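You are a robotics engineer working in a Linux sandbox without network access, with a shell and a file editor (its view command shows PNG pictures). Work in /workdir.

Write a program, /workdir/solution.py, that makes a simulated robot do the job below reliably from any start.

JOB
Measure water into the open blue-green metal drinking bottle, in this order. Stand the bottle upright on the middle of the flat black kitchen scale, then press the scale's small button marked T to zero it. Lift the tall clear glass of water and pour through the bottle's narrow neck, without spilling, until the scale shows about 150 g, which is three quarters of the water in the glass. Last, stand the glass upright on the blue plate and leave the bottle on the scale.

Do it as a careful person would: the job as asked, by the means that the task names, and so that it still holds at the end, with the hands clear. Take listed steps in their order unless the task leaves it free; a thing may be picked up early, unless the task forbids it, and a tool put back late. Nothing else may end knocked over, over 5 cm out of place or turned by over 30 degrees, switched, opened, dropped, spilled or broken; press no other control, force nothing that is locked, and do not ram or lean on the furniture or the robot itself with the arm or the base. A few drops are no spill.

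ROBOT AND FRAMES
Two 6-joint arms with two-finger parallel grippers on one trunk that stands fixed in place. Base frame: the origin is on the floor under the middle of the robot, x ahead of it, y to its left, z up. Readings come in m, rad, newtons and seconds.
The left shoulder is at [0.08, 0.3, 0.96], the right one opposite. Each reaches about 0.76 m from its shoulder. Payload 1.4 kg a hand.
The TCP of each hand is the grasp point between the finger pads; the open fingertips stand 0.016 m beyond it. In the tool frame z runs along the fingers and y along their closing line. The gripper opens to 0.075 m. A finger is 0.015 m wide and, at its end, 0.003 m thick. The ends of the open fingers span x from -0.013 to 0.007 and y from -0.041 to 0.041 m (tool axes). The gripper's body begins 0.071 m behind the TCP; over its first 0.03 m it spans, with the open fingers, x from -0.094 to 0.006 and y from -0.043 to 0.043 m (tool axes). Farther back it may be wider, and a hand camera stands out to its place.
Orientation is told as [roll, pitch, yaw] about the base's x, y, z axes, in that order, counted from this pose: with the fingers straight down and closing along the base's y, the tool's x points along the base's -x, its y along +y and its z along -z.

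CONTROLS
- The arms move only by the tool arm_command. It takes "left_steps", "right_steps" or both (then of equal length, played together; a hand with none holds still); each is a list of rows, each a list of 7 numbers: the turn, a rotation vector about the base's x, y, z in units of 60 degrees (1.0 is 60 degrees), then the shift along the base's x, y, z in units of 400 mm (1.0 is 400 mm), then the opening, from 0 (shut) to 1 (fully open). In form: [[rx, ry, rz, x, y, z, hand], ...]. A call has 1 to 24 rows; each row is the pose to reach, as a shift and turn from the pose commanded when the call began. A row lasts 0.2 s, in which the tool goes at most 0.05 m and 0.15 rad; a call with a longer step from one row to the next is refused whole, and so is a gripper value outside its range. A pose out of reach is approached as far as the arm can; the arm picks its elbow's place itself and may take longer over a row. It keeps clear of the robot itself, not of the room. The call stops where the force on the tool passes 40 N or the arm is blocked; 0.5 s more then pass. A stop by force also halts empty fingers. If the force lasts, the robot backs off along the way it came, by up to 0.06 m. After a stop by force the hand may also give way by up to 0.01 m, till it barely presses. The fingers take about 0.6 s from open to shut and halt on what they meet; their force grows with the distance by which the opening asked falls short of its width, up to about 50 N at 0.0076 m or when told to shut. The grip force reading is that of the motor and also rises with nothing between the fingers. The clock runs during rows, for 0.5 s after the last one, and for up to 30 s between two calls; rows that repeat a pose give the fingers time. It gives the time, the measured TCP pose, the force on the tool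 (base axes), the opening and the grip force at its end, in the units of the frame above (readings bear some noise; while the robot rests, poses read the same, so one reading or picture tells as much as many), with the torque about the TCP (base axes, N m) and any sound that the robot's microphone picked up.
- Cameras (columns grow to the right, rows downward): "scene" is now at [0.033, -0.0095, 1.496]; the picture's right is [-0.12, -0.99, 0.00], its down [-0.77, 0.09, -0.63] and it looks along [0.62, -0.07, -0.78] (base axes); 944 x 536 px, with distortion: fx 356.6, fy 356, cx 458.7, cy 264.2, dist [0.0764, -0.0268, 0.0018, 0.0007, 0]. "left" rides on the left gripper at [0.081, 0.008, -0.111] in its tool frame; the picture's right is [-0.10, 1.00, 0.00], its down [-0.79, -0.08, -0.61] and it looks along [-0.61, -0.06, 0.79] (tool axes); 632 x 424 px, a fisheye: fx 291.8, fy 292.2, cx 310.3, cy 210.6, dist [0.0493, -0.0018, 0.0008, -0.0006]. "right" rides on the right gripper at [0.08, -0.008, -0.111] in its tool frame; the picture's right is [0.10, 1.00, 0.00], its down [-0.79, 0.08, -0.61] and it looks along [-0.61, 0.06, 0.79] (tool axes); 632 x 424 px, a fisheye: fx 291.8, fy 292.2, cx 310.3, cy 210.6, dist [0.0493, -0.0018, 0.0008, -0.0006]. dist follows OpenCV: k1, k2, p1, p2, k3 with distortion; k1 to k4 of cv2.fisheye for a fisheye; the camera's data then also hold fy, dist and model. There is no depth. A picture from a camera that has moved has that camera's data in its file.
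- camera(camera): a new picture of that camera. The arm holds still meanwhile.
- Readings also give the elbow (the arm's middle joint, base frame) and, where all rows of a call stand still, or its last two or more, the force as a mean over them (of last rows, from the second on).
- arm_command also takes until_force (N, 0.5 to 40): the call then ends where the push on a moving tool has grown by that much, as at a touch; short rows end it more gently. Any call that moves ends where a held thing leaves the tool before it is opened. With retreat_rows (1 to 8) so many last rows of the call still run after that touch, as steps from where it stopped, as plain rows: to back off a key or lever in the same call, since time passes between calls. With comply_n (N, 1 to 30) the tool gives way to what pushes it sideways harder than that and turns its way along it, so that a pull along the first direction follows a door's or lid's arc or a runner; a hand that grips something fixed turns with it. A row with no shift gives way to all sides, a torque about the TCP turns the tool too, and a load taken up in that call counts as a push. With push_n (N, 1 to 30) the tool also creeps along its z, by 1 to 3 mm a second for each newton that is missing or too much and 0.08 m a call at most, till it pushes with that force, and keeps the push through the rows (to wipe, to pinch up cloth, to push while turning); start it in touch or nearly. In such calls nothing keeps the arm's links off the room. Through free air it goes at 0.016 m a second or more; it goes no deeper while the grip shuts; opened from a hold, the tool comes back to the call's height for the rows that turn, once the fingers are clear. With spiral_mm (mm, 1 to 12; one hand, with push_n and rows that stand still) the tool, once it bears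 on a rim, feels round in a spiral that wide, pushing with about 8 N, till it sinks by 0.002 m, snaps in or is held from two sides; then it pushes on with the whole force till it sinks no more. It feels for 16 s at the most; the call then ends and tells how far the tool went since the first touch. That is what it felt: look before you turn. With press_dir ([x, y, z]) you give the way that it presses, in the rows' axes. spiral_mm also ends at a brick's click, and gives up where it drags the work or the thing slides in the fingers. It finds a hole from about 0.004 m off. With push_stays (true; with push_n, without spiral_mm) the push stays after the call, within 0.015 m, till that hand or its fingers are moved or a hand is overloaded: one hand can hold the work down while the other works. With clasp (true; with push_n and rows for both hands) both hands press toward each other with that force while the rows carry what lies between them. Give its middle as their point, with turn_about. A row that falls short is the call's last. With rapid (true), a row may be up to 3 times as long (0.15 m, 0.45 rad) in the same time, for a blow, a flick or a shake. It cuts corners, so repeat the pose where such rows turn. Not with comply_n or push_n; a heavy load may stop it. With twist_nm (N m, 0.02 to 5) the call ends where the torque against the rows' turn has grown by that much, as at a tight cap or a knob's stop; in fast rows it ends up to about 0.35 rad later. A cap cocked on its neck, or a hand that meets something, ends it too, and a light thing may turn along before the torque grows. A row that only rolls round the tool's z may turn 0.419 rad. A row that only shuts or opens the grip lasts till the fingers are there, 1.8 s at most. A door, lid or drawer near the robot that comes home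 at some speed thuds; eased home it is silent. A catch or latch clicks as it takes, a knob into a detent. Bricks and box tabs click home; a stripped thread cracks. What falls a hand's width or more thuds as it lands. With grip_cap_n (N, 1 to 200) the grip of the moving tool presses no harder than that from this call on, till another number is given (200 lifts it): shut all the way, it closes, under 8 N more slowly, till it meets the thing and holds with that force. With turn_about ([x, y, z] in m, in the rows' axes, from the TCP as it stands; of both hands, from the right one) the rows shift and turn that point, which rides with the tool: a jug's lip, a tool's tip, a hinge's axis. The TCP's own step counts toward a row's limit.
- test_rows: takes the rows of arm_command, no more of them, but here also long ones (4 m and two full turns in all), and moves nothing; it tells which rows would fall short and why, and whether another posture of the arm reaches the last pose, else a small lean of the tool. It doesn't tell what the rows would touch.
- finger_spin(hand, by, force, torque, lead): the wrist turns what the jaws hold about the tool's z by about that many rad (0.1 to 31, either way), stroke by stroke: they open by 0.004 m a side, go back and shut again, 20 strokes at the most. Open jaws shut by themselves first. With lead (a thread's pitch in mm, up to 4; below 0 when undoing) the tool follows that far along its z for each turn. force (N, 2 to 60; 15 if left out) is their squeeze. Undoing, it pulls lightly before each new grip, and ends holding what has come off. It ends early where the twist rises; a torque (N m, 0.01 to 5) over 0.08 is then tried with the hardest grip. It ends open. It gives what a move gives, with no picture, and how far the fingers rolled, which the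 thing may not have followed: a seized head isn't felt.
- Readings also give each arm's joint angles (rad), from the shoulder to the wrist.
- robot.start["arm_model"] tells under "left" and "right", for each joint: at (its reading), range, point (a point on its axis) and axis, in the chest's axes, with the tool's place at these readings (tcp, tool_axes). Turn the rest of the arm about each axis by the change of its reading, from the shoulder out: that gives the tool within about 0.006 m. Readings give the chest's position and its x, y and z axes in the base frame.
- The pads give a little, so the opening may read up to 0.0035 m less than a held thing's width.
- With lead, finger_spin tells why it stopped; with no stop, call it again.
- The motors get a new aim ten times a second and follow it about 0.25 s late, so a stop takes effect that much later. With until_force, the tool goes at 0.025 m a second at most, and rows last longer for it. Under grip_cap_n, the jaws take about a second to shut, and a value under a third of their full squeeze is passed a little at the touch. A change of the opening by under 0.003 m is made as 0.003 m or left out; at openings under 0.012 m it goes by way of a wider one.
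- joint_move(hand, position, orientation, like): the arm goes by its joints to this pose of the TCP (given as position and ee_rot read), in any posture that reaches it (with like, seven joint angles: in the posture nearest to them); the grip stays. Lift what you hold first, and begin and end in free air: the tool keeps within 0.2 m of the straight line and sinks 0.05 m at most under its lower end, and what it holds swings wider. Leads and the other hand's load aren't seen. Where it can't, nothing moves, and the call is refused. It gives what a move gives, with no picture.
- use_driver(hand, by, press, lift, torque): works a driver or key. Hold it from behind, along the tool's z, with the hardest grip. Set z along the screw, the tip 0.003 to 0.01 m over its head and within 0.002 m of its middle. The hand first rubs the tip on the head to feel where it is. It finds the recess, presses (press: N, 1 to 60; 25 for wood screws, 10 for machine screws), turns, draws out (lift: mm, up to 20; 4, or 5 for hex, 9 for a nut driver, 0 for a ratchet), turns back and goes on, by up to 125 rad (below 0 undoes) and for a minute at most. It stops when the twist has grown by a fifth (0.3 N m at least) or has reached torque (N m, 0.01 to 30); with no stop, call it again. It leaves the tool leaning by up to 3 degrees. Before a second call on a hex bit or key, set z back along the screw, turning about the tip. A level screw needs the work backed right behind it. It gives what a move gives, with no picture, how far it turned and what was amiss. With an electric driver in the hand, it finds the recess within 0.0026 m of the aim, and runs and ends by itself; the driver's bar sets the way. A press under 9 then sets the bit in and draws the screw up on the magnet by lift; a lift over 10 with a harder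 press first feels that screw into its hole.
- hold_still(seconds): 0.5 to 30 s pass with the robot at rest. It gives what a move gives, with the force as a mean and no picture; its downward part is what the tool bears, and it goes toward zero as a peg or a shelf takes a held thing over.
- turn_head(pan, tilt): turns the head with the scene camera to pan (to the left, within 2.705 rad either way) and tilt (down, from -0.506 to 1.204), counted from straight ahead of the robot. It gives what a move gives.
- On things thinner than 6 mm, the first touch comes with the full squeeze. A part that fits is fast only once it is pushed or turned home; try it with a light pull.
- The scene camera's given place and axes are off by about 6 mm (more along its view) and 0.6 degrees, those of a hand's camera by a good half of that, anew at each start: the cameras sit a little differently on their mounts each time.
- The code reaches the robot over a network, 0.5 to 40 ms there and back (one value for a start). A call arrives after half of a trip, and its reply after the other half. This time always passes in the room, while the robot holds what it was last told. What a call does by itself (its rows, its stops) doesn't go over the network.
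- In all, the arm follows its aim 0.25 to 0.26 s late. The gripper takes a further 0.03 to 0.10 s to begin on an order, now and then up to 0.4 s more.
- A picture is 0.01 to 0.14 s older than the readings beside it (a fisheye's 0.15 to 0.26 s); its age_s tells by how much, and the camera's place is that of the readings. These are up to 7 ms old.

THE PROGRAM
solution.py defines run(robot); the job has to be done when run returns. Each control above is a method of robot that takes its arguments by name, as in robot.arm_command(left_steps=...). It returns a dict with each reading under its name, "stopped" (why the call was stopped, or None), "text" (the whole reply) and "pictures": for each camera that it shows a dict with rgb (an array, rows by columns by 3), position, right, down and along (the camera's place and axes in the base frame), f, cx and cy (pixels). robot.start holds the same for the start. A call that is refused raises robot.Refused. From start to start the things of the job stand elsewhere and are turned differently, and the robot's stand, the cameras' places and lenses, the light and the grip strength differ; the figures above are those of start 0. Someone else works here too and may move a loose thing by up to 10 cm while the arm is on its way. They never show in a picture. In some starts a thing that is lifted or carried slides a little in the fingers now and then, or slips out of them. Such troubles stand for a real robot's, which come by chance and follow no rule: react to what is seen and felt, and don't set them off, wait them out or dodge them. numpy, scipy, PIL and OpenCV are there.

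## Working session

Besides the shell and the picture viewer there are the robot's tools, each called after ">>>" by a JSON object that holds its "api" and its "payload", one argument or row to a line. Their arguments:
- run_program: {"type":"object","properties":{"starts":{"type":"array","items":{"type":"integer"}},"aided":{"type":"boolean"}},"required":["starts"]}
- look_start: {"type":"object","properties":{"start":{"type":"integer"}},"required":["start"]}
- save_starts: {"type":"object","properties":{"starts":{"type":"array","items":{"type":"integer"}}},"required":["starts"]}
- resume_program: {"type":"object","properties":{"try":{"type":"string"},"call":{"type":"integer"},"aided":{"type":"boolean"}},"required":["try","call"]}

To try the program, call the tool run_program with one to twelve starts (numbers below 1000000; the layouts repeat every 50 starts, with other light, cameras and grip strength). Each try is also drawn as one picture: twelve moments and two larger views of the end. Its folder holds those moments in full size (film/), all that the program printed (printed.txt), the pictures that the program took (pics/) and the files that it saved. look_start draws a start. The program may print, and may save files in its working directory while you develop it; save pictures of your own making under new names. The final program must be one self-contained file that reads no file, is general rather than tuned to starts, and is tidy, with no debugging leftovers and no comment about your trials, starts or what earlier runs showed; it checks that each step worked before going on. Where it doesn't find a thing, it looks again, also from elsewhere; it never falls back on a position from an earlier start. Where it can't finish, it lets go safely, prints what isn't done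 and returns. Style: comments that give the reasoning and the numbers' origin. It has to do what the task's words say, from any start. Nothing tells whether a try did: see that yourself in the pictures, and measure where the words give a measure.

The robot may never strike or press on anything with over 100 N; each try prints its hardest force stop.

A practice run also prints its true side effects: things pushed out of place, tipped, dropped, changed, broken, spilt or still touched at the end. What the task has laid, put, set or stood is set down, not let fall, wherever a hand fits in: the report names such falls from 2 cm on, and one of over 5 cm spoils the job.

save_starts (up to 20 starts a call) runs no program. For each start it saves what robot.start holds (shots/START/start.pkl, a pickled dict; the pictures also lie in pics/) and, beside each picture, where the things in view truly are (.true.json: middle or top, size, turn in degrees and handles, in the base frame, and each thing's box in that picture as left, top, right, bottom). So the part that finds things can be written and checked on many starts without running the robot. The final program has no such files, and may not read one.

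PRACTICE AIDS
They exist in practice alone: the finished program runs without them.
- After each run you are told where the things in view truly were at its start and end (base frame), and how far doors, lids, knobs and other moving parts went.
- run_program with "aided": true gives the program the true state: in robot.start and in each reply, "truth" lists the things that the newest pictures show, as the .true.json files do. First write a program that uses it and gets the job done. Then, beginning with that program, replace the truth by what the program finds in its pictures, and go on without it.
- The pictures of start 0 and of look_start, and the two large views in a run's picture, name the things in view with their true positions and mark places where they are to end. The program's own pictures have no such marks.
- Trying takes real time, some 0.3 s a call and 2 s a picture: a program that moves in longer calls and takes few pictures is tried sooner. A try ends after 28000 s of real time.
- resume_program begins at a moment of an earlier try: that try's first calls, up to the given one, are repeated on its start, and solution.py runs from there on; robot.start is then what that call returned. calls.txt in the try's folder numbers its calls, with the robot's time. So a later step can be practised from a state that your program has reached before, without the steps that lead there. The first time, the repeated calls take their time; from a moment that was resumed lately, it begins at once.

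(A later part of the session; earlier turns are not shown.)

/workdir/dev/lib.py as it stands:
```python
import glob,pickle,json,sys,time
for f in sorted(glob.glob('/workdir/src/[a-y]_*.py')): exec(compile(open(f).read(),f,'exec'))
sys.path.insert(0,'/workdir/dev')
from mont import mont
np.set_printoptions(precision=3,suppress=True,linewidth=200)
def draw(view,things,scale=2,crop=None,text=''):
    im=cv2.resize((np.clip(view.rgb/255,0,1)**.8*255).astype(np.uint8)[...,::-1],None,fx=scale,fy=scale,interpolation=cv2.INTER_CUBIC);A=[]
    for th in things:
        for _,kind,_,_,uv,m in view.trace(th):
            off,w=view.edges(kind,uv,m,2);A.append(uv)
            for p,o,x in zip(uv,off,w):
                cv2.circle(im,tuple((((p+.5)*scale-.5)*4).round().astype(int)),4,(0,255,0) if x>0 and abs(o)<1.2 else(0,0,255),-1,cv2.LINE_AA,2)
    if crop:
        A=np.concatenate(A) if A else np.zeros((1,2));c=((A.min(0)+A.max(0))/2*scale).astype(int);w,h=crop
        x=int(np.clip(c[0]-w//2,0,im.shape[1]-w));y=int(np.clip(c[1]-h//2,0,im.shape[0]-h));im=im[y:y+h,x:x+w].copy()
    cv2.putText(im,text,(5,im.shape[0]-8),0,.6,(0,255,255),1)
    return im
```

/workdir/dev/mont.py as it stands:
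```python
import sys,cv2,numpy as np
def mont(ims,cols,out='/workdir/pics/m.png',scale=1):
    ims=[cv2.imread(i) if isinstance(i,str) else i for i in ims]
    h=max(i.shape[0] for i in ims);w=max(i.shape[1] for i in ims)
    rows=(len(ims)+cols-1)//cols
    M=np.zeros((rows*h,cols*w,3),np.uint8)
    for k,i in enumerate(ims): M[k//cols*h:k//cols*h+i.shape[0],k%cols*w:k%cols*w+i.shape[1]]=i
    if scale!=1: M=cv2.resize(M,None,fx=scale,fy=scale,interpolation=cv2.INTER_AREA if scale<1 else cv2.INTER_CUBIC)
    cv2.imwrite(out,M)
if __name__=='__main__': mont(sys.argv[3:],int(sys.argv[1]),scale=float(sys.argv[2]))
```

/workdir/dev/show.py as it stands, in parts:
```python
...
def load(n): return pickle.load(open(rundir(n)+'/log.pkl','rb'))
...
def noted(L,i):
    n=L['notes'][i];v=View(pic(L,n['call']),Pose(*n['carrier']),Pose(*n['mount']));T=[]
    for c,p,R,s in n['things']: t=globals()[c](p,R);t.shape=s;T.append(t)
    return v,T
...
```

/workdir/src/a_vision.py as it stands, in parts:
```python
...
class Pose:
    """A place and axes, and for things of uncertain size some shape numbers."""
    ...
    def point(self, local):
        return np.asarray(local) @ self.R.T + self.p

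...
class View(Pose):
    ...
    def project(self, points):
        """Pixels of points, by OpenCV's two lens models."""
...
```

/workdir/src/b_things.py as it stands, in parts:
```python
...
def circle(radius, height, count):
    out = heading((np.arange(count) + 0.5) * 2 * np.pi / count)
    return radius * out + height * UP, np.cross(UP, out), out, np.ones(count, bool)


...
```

```bash
cd /workdir && python3 - <<'EOF'
import sys;sys.path.insert(0,'dev')
from show import *
L=load(10);print([(i,n['tag']) for i,n in enumerate(L['notes'])][24:])
EOF
python3 dev/show.py 3 1 8:8 8:24 8:25 10:27 10:28r 10:30r 10:48r 10:50r 8:69r
```

```text
[(24, 'hold'), (25, 'hold'), (26, 'sight'), (27, 'r15'), (28, 'r35'), (29, 'r56'), (30, 'r61'), (31, 'l61'), (32, 'l66'), (33, 'l66'), (34, 'r66'), (35, 'l66'), (36, 'l69'), (37, 'l69'), (38, 'r69'), (39, 'l69'), (40, 'l74'), (41, 'l74'), (42, 'r74'), (43, 'l74'), (44, 'l78'), (45, 'l78'), (46, 'r78'), (47, 'l78'), (48, 'l80'), (49, 'l80'), (50, 'r80'), (51, 'l80'), (52, 'l95'), (53, 'end')]
```

View /workdir/pics/m.png

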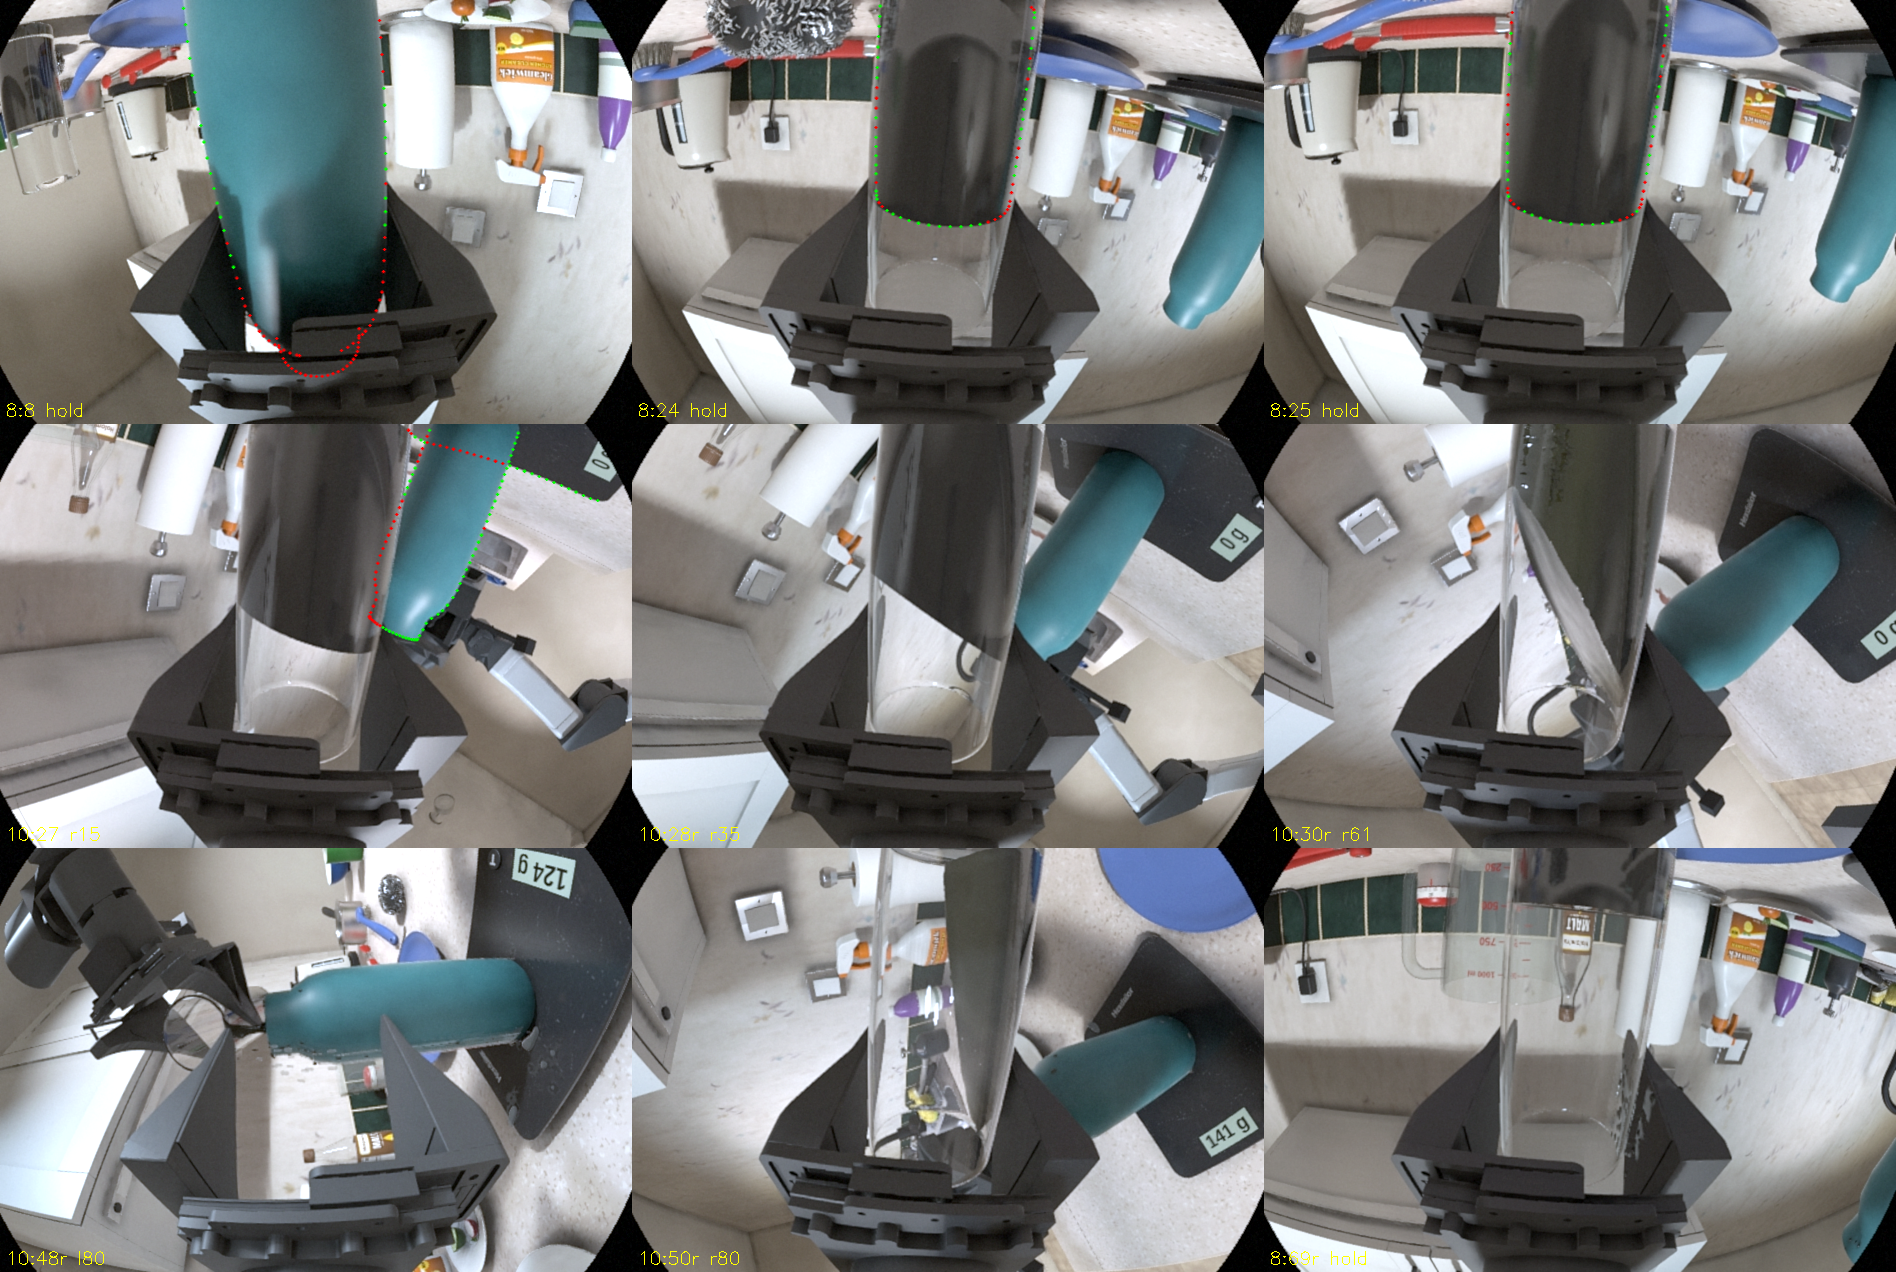

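```bash
cd /workdir && ls runs; for r in 005 006 007; do echo == $r; tail -8 runs/${r}_*/printed.txt | cut -c1-250; tail -6 runs/${r}_*/calls.txt | cut -c1-300; done; python3 - <<'EOF'
import pickle
L=pickle.load(open('runs/008_start1/log.pkl','rb'))
import collections
for k in (5,12,35,119,120,240): print(k,L['calls'][k][0],L['calls'][k][2]['text'][:700],'\n')
EOF
```

```text
003_start0
004_start0
005_start0
006_start0
007_start0
008_start1
009_start1
010_start1
== 005
   err [ 4.7071  3.0205 -9.7165] [ 1.319   2.4155 -0.118 ]
  right n 1 t 79.3 dp [-0.5 -0.7 -0.1] p [ 0.5448 -0.1875  1.0149] None [-1.0, -0.4, -0.3] 0.0749 0.1
[(98, 112), (78, 94)] [0.0908 0.014  0.0285 0.0297 0.031 ]
   err [ 4.2823  3.1828 -9.7298] [ 1.29    2.4518 -0.1268]
  right n 1 t 81.1 dp [33.9  7.3 -0.2] p [ 0.5768 -0.1807  1.0148] None [-7.3, -1.4, 0.3] 0.0749 0.1
  right n 1 t 83.7 dp [0. 0. 0.] p [ 0.577  -0.1791  1.0151] None [-4.7, -0.3, 0.3] 0.0616 49.7
  right n 4 t 86.2 dp [ 1.7 -1.1 49.6] p [ 0.5734 -0.1819  1.0204] None [0.9, 0.5, -9.1] 0.0616 49.9
{'name': 'tall glass', 'centre': [0.576, -0.182, 0.988], 'size': [0.064, 0.062, 0.15], 'yaw': -112.0, 'tilt': 7, 'foot_top_z': [0.908, 1.068]}
99 84.7 s hold_still
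100 84.7 s camera
101 86.2 s arm_command
102 87.2 s hold_still
103 87.2 s camera
104 87.2 s camera
== 006
  right n 4 t 165.7 dp [-6.  -2.5  8.6] p [0.7357 0.001  1.1863] None [4.2, 3.2, 3.2] 0.0 27.2
th 79 77.27594149739795
{'name': 'tall glass', 'centre': [0.684, -0.06, 0.949], 'size': [0.064, 0.062, 0.15], 'yaw': 110.0, 'tilt': 81, 'foot_top_z': [0.895, 1.004]}
  right n 3 t 170.0 dp [-2.8 -0.7 -4.6] p [0.7367 0.003  1.1822] None [-8.6, -4.9, -6.8] 0.0 28.4
th 80 78.57740061380926
{'name': 'tall glass', 'centre': [0.684, -0.06, 0.949], 'size': [0.064, 0.062, 0.15], 'yaw': 110.0, 'tilt': 81, 'foot_top_z': [0.895, 1.004]}
  right n 5 t 174.6 dp [ -1.5  -5.2 -17.4] p [ 0.7368 -0.0052  1.1626] None [-5.4, -2.9, -4.0] 0.0 27.6
[{'name': 'drinking bottle', 'centre': [0.693, 0.054, 1.025], 'size': [0.068, 0.067, 0.195], 'yaw': -158.0, 'tilt': 0, 'foot_top_z': [0.928, 1.123]}, {'name': 'kitchen scale pan', 'top': [0.698, 0.05, 0.928], 'size': [0.146, 0.14], 'yaw': -90.0}, {'n
208 173.1 s hold_still
209 173.1 s camera
210 173.1 s camera
211 174.6 s arm_command
212 175.6 s hold_still
213 175.6 s camera
== 007
right_grip_force: 33.8
right_joint angles: [0.269, 0.267, 0.0, 1.691, -0.379, 1.531, -0.035]
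right_elbow: [0.146, -0.276, 1.2151]
right joints allow a turn about the tool's z of: [2.094, -1.92]
chest position: [0.0, -0.0001, 0.96]
chest axes: [[1.0, 0.0, 0.0], [0.0, 1.0, 0.0], [0.0, 0.0, 1.0]]
head pan, tilt: [-0.119, 0.892]
stopped in row 1 (right hand): the held thing left the tool; the commanded pose is now the measured one
125 104.5 s arm_command
126 105.5 s hold_still
127 105.5 s camera
128 107.5 s arm_command
129 108.6 s hold_still
130 108.6 s camera
5 camera taken 

12 camera taken 

35 hold_still clock: 40.9
left_position: [0.4641, 0.1352, 1.0115]
left_ee_rot: [0.079, -1.263, -0.438]
left_contact_force: [-2.8, 2.8, 0.5]
left_mean force: [-1.83, 1.66, 0.27]
left_moment: [-0.09, -0.09, -0.06]
left_opening: 0.0655
left_grip_force: 51.0
left_joint angles: [0.407, -0.124, 0.0, 2.325, -0.325, 1.621, -0.009]
left_elbow: [0.0478, 0.3051, 1.2218]
right_position: [0.2451, -0.3994, 1.088]
right_ee_rot: [-0.019, -1.173, -0.44]
right_contact_force: [1.4, 1.1, 2.2]
right_mean force: [0.67, 1.03, 1.46]
right_moment: [-0.02, 0.08, -0.02]
right_opening: 0.075
right_grip_force: 0.1
right_joint angles: [-0.548, -1.052, 0.0, 2.316, 0.707, 1.489, -0.042]
right_elbow: [-0.1189, -0.1911, 1.0909]
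chest posi 

119 arm_command clock: 124.7
left_position: [0.4946, -0.0053, 1.0896]
left_ee_rot: [-1.381, 0.012, 0.433]
left_contact_force: [0.8, -0.7, 0.7]
left_moment: [0.02, 0.01, -0.02]
left_opening: 0.0
left_grip_force: 39.7
left_joint angles: [0.328, 0.365, 0.0, 1.709, -0.23, 0.778, 1.386]
left_elbow: [0.1681, 0.2628, 1.2069]
right_position: [0.5686, -0.3114, 1.0186]
right_ee_rot: [0.237, -1.234, -0.265]
right_contact_force: [0.3, 0.2, -6.9]
right_moment: [0.0, -0.09, -0.06]
right_opening: 0.061
right_grip_force: 50.9
right_joint angles: [-0.037, 0.143, 0.0, 2.007, -0.251, 1.55, 0.075]
right_elbow: [0.1168, -0.3021, 1.2209]
right joints allow a turn about the tool's z of: [1.92, -2.094]
chest position: [-0.0, -0.00 

120 arm_command clock: 125.8
left_position: [0.4946, -0.0053, 1.0896]
left_ee_rot: [-1.381, 0.012, 0.433]
left_contact_force: [1.3, -0.2, 0.7]
left_moment: [0.06, 0.04, 0.02]
left_opening: 0.0
left_grip_force: 39.3
left_joint angles: [0.328, 0.365, 0.0, 1.709, -0.23, 0.778, 1.386]
left_elbow: [0.1681, 0.2628, 1.2069]
right_position: [0.5726, -0.3118, 1.0353]
right_ee_rot: [0.281, -1.276, -0.309]
right_contact_force: [0.0, -0.1, -8.7]
right_moment: [-0.06, -0.03, 0.03]
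right_opening: 0.061
right_grip_force: 51.0
right_joint angles: [-0.037, 0.131, 0.0, 1.99, -0.267, 1.552, 0.079]
right_elbow: [0.1151, -0.3021, 1.222]
right joints allow a turn about the tool's z of: [1.92, -2.094]
chest position: [-0.0, -0.00 

240 arm_command clock: 224.2
left_position: [0.2534, 0.4014, 1.0776]
left_ee_rot: [0.14, -1.077, 0.388]
left_contact_force: [1.0, -0.8, 1.3]
left_moment: [-0.01, 0.09, 0.06]
left_opening: 0.0
left_grip_force: 39.8
left_joint angles: [-0.365, -0.955, 0.0, 2.283, 0.737, 1.73, 0.01]
left_elbow: [-0.123, 0.2299, 1.113]
right_position: [0.7138, -0.2462, 1.0059]
right_ee_rot: [0.353, -1.32, -0.258]
right_contact_force: [-6.3, -1.3, -1.7]
right_moment: [-0.02, 0.03, 0.0]
right_opening: 0.061
right_grip_force: 50.7
right_joint angles: [0.068, 0.688, 0.0, 1.361, -0.243, 1.536, 0.08]
right_elbow: [0.247, -0.287, 1.1641]
right joints allow a turn about the tool's z of: [1.92, -2.094]
chest position: [-0.0, -0.0001, 0. 
```

```bash
cd /workdir && cut -c1-260 runs/007_*/printed.txt | grep -v "^left_\|^chest\|^head\|elbow\|joint" | tail -60 | head -70; grep -n "tall glass" runs/006_*/printed.txt | head -12 | cut -c1-200; ls runs/007_*/pics | tail -5;  ls runs/006_*/pics | head -80 | tr '\n' ' '
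```

```text
[0.584, -0.177, 1.022] 0 [23.6926 -1.6277  7.8403]
  right n 1 t 101.0 dp [8.4 9.4 7.6] p [ 0.5815 -0.1736  1.0716] None [-6.5, -1.2, -6.3] 0.0612 49.0
[0.59, -0.174, 1.038] 1 [23.1207 -4.517   7.5126]
  right n 1 t 102.7 dp [8.4 9.4 7.6] p [ 0.5915 -0.1643  1.0764] None [-8.5, -3.9, -8.5] 0.0612 48.4
[0.6, -0.165, 1.043] 2 [23.07   -5.0138  7.2302]
  right n 1 t 104.5 dp [8.4 9.4 7.6] p [ 0.6    -0.1542  1.0848] None [-7.4, -2.4, -7.1] 0.0612 48.9
[0.609, -0.154, 1.051] 2 [23.3115 -4.2263  7.765 ]
  right n 1 t 107.5 dp [8.4 9.4 7.6] p [ 0.617  -0.1416  1.1324] stopped in row 1 (right hand): the held thing left the tool; the commanded pose is now the measured one [0.3, 0.0, 0.0] 0.0 33.8
clock: 107.5
right_position: [0.617, -0.1416, 1.1324]
right_ee_rot: [-1.375, -1.536, 1.682]
right_contact_force: [0.3, 0.0, 0.0]
right_moment: [-0.02, 0.03, 0.01]
right_opening: 0.0
right_grip_force: 33.8
stopped in row 1 (right hand): the held thing left the tool; the commanded pose is now the measured one
6:{'name': 'tall glass', 'centre': [0.583, -0.178, 1.024], 'size': [0.064, 0.062, 0.15], 'yaw': -112.0, 'tilt': 0, 'foot_top_z': [0.949, 1.099]}
19:{'name': 'tall glass', 'centre': [0.685, -0.06, 0.949], 'size': [0.064, 0.062, 0.15], 'yaw': 110.0, 'tilt': 81, 'foot_top_z': [0.895, 1.004]}
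28:{'name': 'tall glass', 'centre': [0.684, -0.06, 0.949], 'size': [0.064, 0.062, 0.15], 'yaw': 110.0, 'tilt': 81, 'foot_top_z': [0.895, 1.004]}
37:{'name': 'tall glass', 'centre': [0.684, -0.06, 0.949], 'size': [0.064, 0.062, 0.15], 'yaw': 110.0, 'tilt': 81, 'foot_top_z': [0.895, 1.004]}
41:{'name': 'tall glass', 'centre': [0.684, -0.06, 0.949], 'size': [0.064, 0.062, 0.15], 'yaw': 110.0, 'tilt': 81, 'foot_top_z': [0.895, 1.004]}
44:{'name': 'tall glass', 'centre': [0.684, -0.06, 0.949], 'size': [0.064, 0.062, 0.15], 'yaw': 110.0, 'tilt': 81, 'foot_top_z': [0.895, 1.004]}
47:{'name': 'tall glass', 'centre': [0.684, -0.06, 0.949], 'size': [0.064, 0.062, 0.15], 'yaw': 110.0, 'tilt': 81, 'foot_top_z': [0.895, 1.004]}
50:{'name': 'tall glass', 'centre': [0.684, -0.06, 0.949], 'size': [0.064, 0.062, 0.15], 'yaw': 110.0, 'tilt': 81, 'foot_top_z': [0.895, 1.004]}
53:{'name': 'tall glass', 'centre': [0.684, -0.06, 0.949], 'size': [0.064, 0.062, 0.15], 'yaw': 110.0, 'tilt': 81, 'foot_top_z': [0.895, 1.004]}
56:{'name': 'tall glass', 'centre': [0.684, -0.06, 0.949], 'size': [0.064, 0.062, 0.15], 'yaw': 110.0, 'tilt': 81, 'foot_top_z': [0.895, 1.004]}
59:{'name': 'tall glass', 'centre': [0.684, -0.06, 0.949], 'size': [0.064, 0.062, 0.15], 'yaw': 110.0, 'tilt': 81, 'foot_top_z': [0.895, 1.004]}
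62:{'name': 'tall glass', 'centre': [0.684, -0.06, 0.949], 'size': [0.064, 0.062, 0.15], 'yaw': 110.0, 'tilt': 81, 'foot_top_z': [0.895, 1.004]}
144_right.png
148_right.json
148_right.png
151_right.json
151_right.png
120_scene.json 120_scene.png 126_right.json 126_right.png 127_scene.json 127_scene.png 133_left.json 133_left.png 143_right.json 143_right.png 146_left.json 146_left.png 147_scene.json 147_scene.png 156_right.json 156_right.png 158_left.json 158_left.png 159_scene.json 159_scene.png 168_right.json 168_right.png 170_left.json 170_left.png 171_scene.json 171_scene.png 174_right.json 174_right.png 176_left.json 176_left.png 177_scene.json 177_scene.png 181_left.json 181_left.png 182_scene.json 182_scene.png 186_left.json 186_left.png 187_scene.json 187_scene.png 191_left.json 191_left.png 192_scene.json 192_scene.png 194_right.json 194_right.png 198_left.json 198_left.png 199_scene.json 199_scene.png 203_left.json 203_left.png 204_scene.json 204_scene.png 208_left.json 208_left.png 209_scene.json 209_scene.png 213_left.json 213_left.png 214_scene.json 214_scene.png 218_left.json 218_left.png 219_scene.json 219_scene.png 221_right.json 221_right.png 225_left.json 225_left.png 226_scene.json 226_scene.png 230_left.json 230_left.png 231_scene.json 231_scene.png 234_left.json 234_left.png 
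```

```bash
cd /workdir && grep -n "right n\|^\[0" runs/007_*/printed.txt | cut -c1-200 | head -40; head -22 runs/006_*/printed.txt | cut -c1-250; ls runs/007_*/ runs/007_*/film runs/007_*/pics; python3 - <<'EOF'
import sys;sys.path.insert(0,'dev')
from lib import *
d='runs/007_start0/'
fs=sorted(glob.glob(d+'pics/*_right.png'))[-3:]
ims=[cv2.imread(f) for f in fs]+[cv2.resize(cv2.imread(f),(632,424)) for f in sorted(glob.glob(d+'film/*'))[-3:]]
mont(ims,3)
EOF
```

```text
1:[0.584, -0.177, 1.022] 0 [23.6926 -1.6277  7.8403]
2:  right n 1 t 101.0 dp [8.4 9.4 7.6] p [ 0.5815 -0.1736  1.0716] None [-6.5, -1.2, -6.3] 0.0612 49.0
3:[0.59, -0.174, 1.038] 1 [23.1207 -4.517   7.5126]
4:  right n 1 t 102.7 dp [8.4 9.4 7.6] p [ 0.5915 -0.1643  1.0764] None [-8.5, -3.9, -8.5] 0.0612 48.4
5:[0.6, -0.165, 1.043] 2 [23.07   -5.0138  7.2302]
6:  right n 1 t 104.5 dp [8.4 9.4 7.6] p [ 0.6    -0.1542  1.0848] None [-7.4, -2.4, -7.1] 0.0612 48.9
7:[0.609, -0.154, 1.051] 2 [23.3115 -4.2263  7.765 ]
8:  right n 1 t 107.5 dp [8.4 9.4 7.6] p [ 0.617  -0.1416  1.1324] stopped in row 1 (right hand): the held thing left the tool; the commanded pose is now the measured one [0.3, 0.0, 0.0] 0.0 33.8
dict_keys(['stopped', 'text', 'clock', 'left_position', 'left_ee_rot', 'left_contact_force', 'left_moment', 'left_opening', 'left_grip_force', 'left_joint angles', 'left_elbow', 'right_position', 'right_ee_rot', 'right_contact_force', 'right_moment',
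  right n 3 t 88.4 dp [ 3.9  2.3 35.1] p [ 0.5746 -0.1816  1.0324] None [-2.6, -0.8, -6.9] 0.0616 50.1
  right n 2 t 89.3 dp [ 2.4  2.5 22.7] p [ 0.5803 -0.1773  1.0529] None [0.6, 0.4, -6.3] 0.0616 49.4
  right n 1 t 90.0 dp [-3.3 -1.8  2.2] p [ 0.579  -0.1783  1.0611] None [6.3, 1.7, -5.3] 0.0616 50.0
  right n 1 t 90.8 dp [-2.  -0.8 -6. ] p [ 0.577  -0.1792  1.0572] None [5.0, 1.8, -4.6] 0.0616 49.8
{'name': 'tall glass', 'centre': [0.583, -0.178, 1.024], 'size': [0.064, 0.062, 0.15], 'yaw': -112.0, 'tilt': 0, 'foot_top_z': [0.949, 1.099]}
  left n 14 t 95.3 dp [ 89.3 -99.8  32.3] p [0.3294 0.3001 1.1301] None [-2.3, 0.9, 3.1] 0.0749 0.0
  left n 9 t 97.6 dp [ 267.4 -155.   -16.1] p [0.594  0.1459 1.1154] None [-8.5, 1.6, -1.5] 0.0749 0.0
  left n 1 t 98.3 dp [ 2.8 -0.8 -1.4] p [0.5978 0.1452 1.1127] None [-7.2, 0.4, -0.9] 0.0749 0.0
  right n 7 t 101.8 dp [58.7 66.1 52.6] p [ 0.6375 -0.1176  1.1676] stopped in row 7 (right hand): the held thing left the tool; the commanded pose is now the measured one [0.9, 1.1, 0.3] 0.0 27.8
  right n 14 t 104.7 dp [134.1  73.8 -47.6] p [ 0.7439 -0.0594  1.133 ] None [-5.1, -2.8, -0.6] 0.0 27.5
  right n 3 t 105.5 dp [ 27.7  15.6 -13. ] p [ 0.7449 -0.0593  1.1262] None [-1.3, -0.8, 0.1] 0.0 27.0
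  right n 3 t 106.2 dp [26.7 15.5 -6.2] p [ 0.7445 -0.0587  1.1251] None [-3.7, -1.9, -0.8] 0.0 27.7
  right n 3 t 107.1 dp [27.1 14.9 -5.1] p [ 0.7461 -0.0581  1.1235] None [5.3, 1.9, -1.0] 0.0 27.7
  right n 3 t 107.8 dp [25.5 14.3 -3.5] p [ 0.7445 -0.0587  1.1328] None [-6.5, -3.4, -0.7] 0.0 27.8
  right n 3 t 108.5 dp [ 27.1  14.9 -12.8] p [ 0.7442 -0.0585  1.133 ] None [-4.2, -1.5, -0.6] 0.0 27.7
[(48, 61)]
[-2.3911  1.698  -4.2877] [-1.0606  0.8255  1.738 ]
{'name': 'tall glass', 'centre': [0.685, -0.06, 0.949], 'size': [0.064, 0.062, 0.15], 'yaw': 110.0, 'tilt': 81, 'foot_top_z': [0.895, 1.004]}
  right n 7 t 111.6 dp [18.3 25.1 15.8] p [ 0.7449 -0.0555  1.134 ] None [-3.1, -0.7, 0.7] 0.0 27.9
  right n 6 t 112.5 dp [17.5 22.2 14.8] p [ 0.7491 -0.0522  1.1123] None [1.2, -0.6, -1.1] 0.0 28.1
  right n 5 t 113.4 dp [13.3 18.9 36.5] p [ 0.7508 -0.0488  1.1226] None [0.6, 0.2, -1.8] 0.0 27.1
runs/007_start0/:
calls.txt
film
film.png
log.pkl
pics
printed.txt
solution.py

runs/007_start0/film:
00_87s.png
01_87s.png
02_95s.png
03_95s.png
04_95s.png
05_100s.png
06_100s.png
07_105s.png
08_105s.png
09_105s.png
10_109s.png
11_109s.png

runs/007_start0/pics:
135_left.json
135_left.png
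138_right.json
138_right.png
141_right.json
141_right.png
144_right.json
144_right.png
148_right.json
148_right.png
151_right.json
151_right.png
```

View /workdir/pics/m.png

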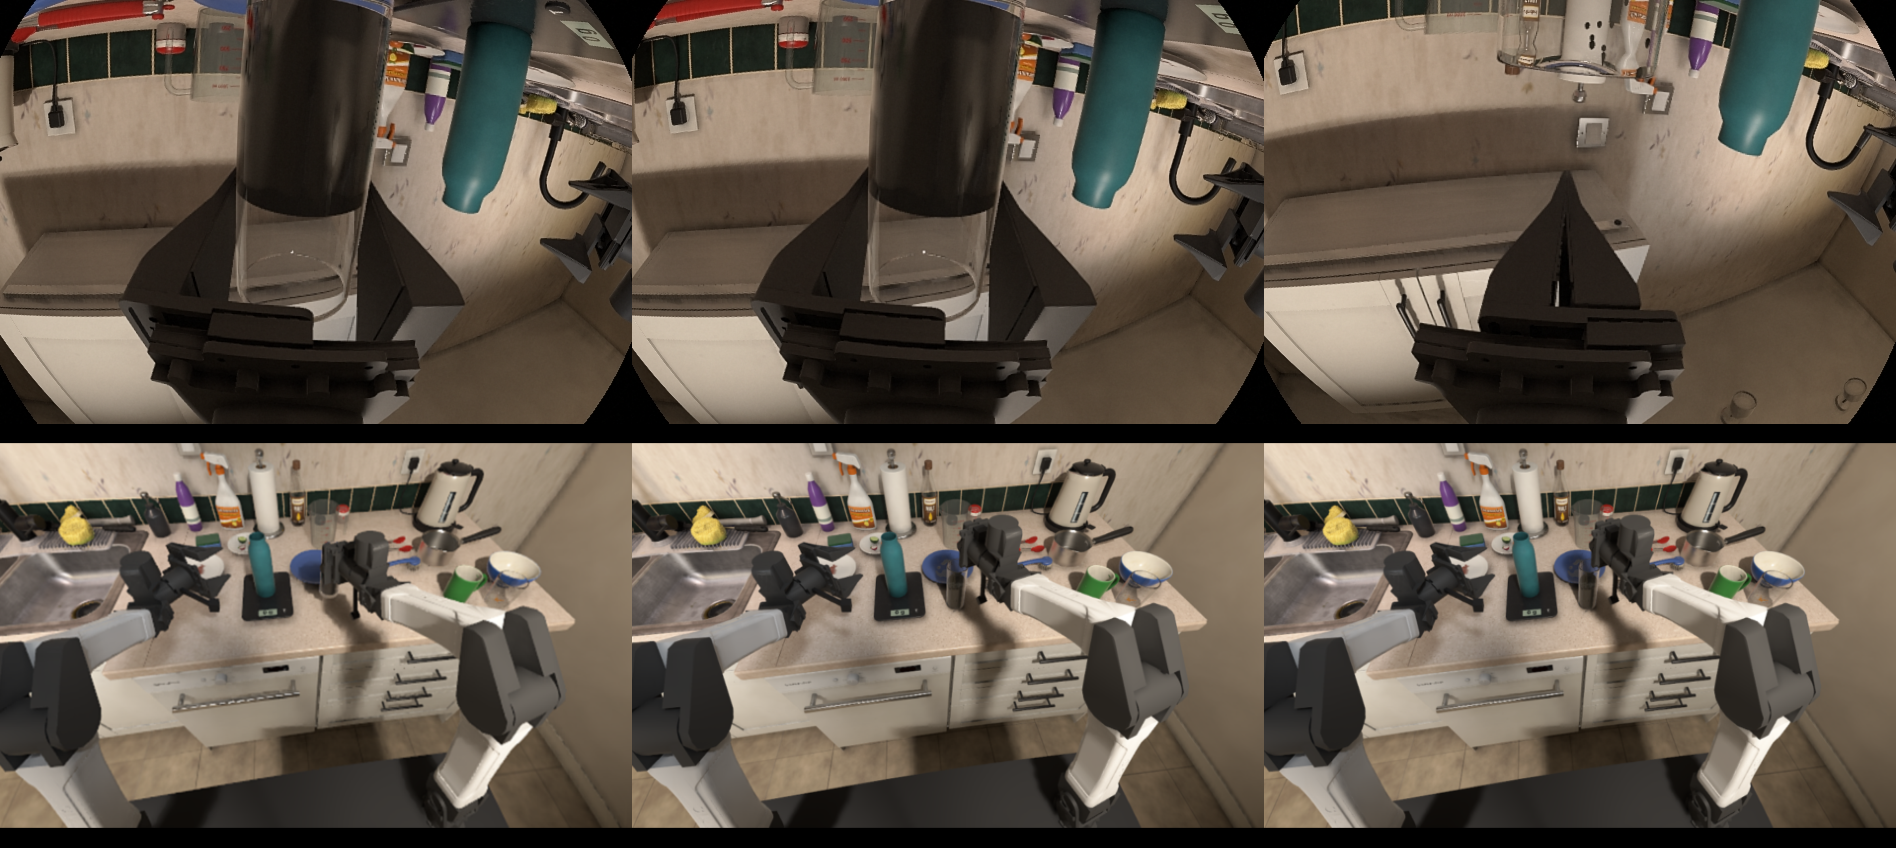

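```bash
cd /workdir && cat > dev/t_rim.py <<'EOF'
import sys;sys.path.insert(0,'dev')
from show import *
o=[]
def crop(v,c,k=3,w=150,h=130):
    u=v.project(c).astype(int);x=int(np.clip(u[0]-w//2,0,v.rgb.shape[1]-w));y=int(np.clip(u[1]-h//2,0,v.rgb.shape[0]-h))
    return cv2.resize(np.clip(v.rgb[y:y+h,x:x+w],0,255).astype(np.uint8)[...,::-1],None,fx=k,fy=k,interpolation=cv2.INTER_CUBIC)
L=load(8)
for i in (33,36,48,63):
    v,T=noted(L,i);s,G=noted(L,i+1);c=G[0].point([0,0,.15]);o+=[crop(v,c),crop(s,G[0].point([0,0,.1]),5,90,78)]
L=load(10)
for i in (31,37,44,49):
    v,T=noted(L,i);o.append(crop(v,T[1].point([0,0,.15])))
mont(o,4)
EOF
python3 dev/t_rim.py
```

```text
(no output)
```

View /workdir/pics/m.png

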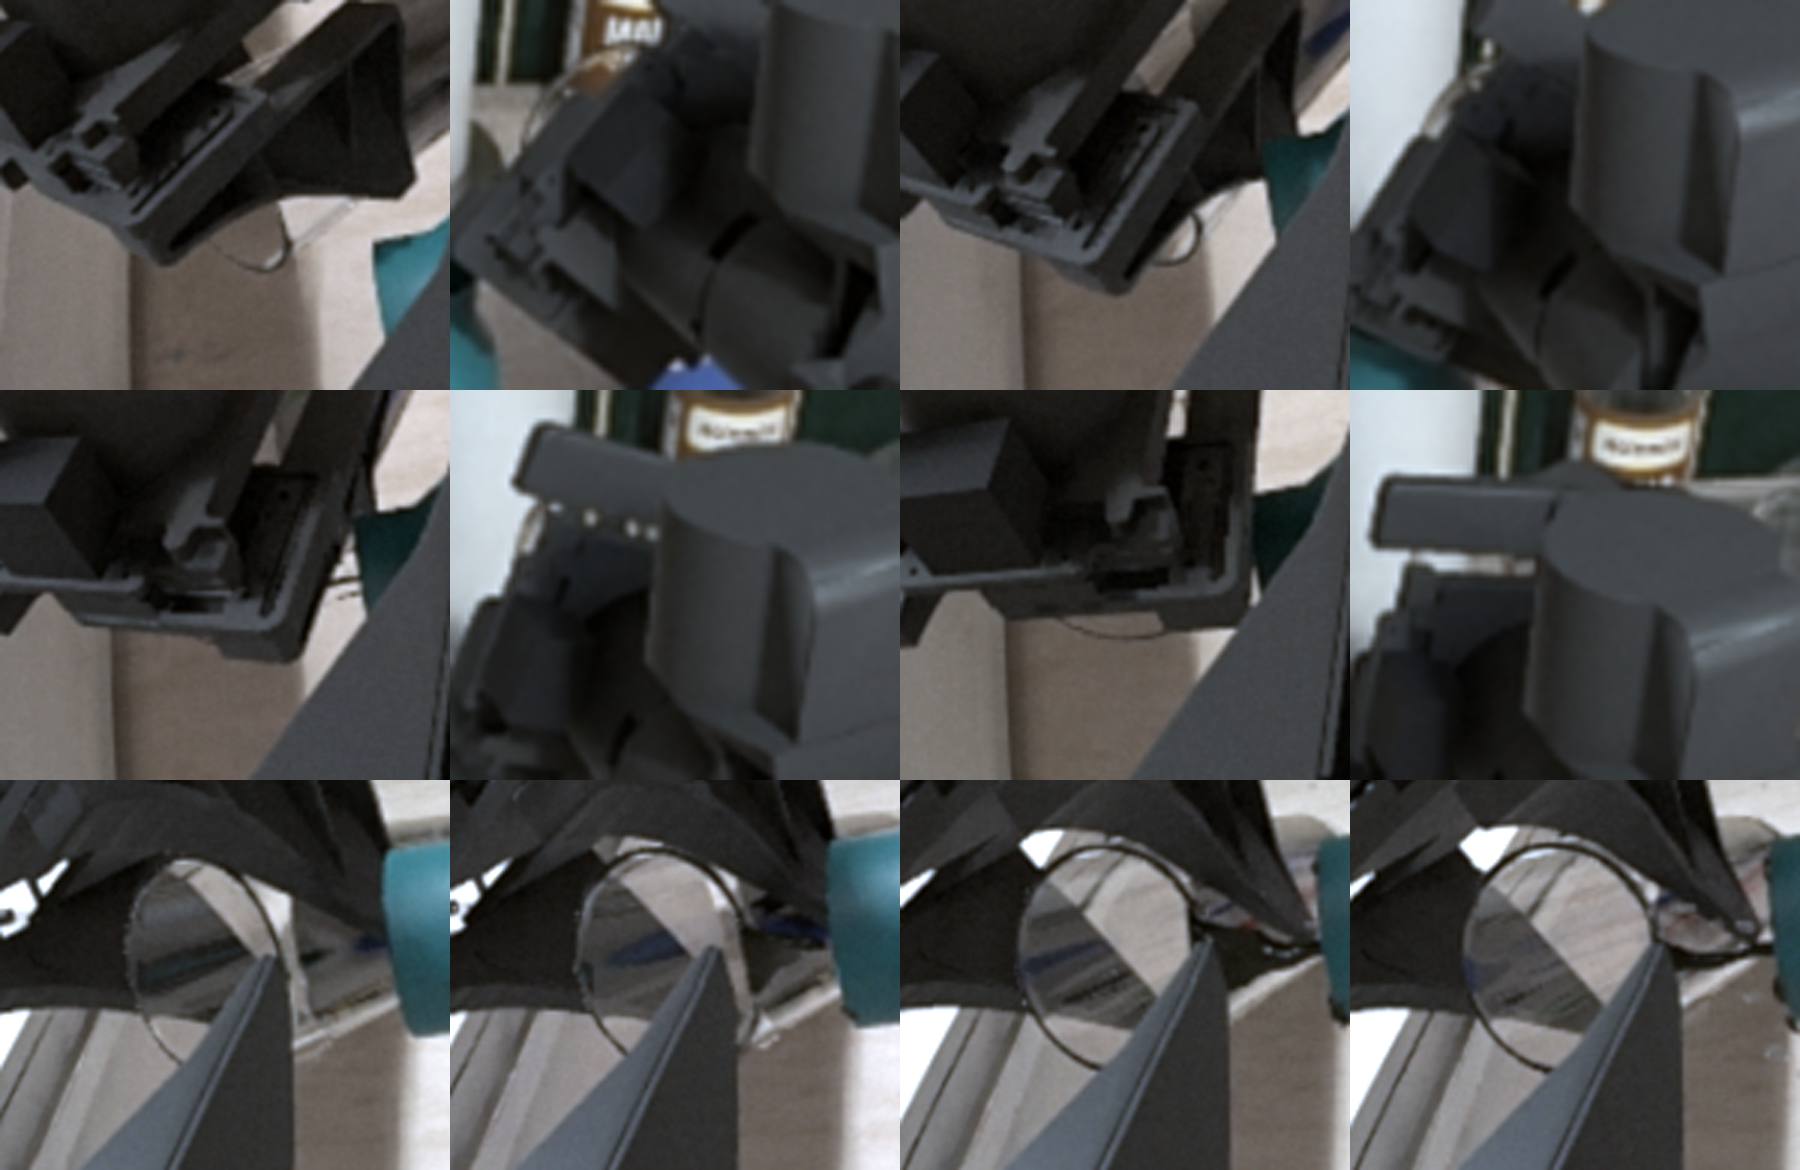

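```bash
cd /workdir && cat > dev/t_rim.py <<'EOF'
import sys;sys.path.insert(0,'dev')
from show import *
o=[]
L=load(8)
for r,ii in((8,(24,29,32,35,38,47,56,65)),(10,(29,34,42,50))):
  L=load(r)
  for i in ii:
    v,T=noted(L,i);im=cv2.resize(np.clip(v.rgb[150:350,220:420],0,255).astype(np.uint8)[...,::-1],None,fx=2,fy=2,interpolation=cv2.INTER_CUBIC)
    g=v*Pose(*L['notes'][i]['hold'])
    for p in v.project(g.point(circle(.0305,.15,12)[0])): cv2.circle(im,tuple((((p-[220,150]+.5)*2-.5)).round().astype(int)),1,(0,0,255),-1)
    cv2.putText(im,L['notes'][i]['tag'],(5,20),0,.6,(0,255,255),1);o.append(im)
mont(o,4)
EOF
python3 dev/t_rim.py
```

```text
(no output)
```

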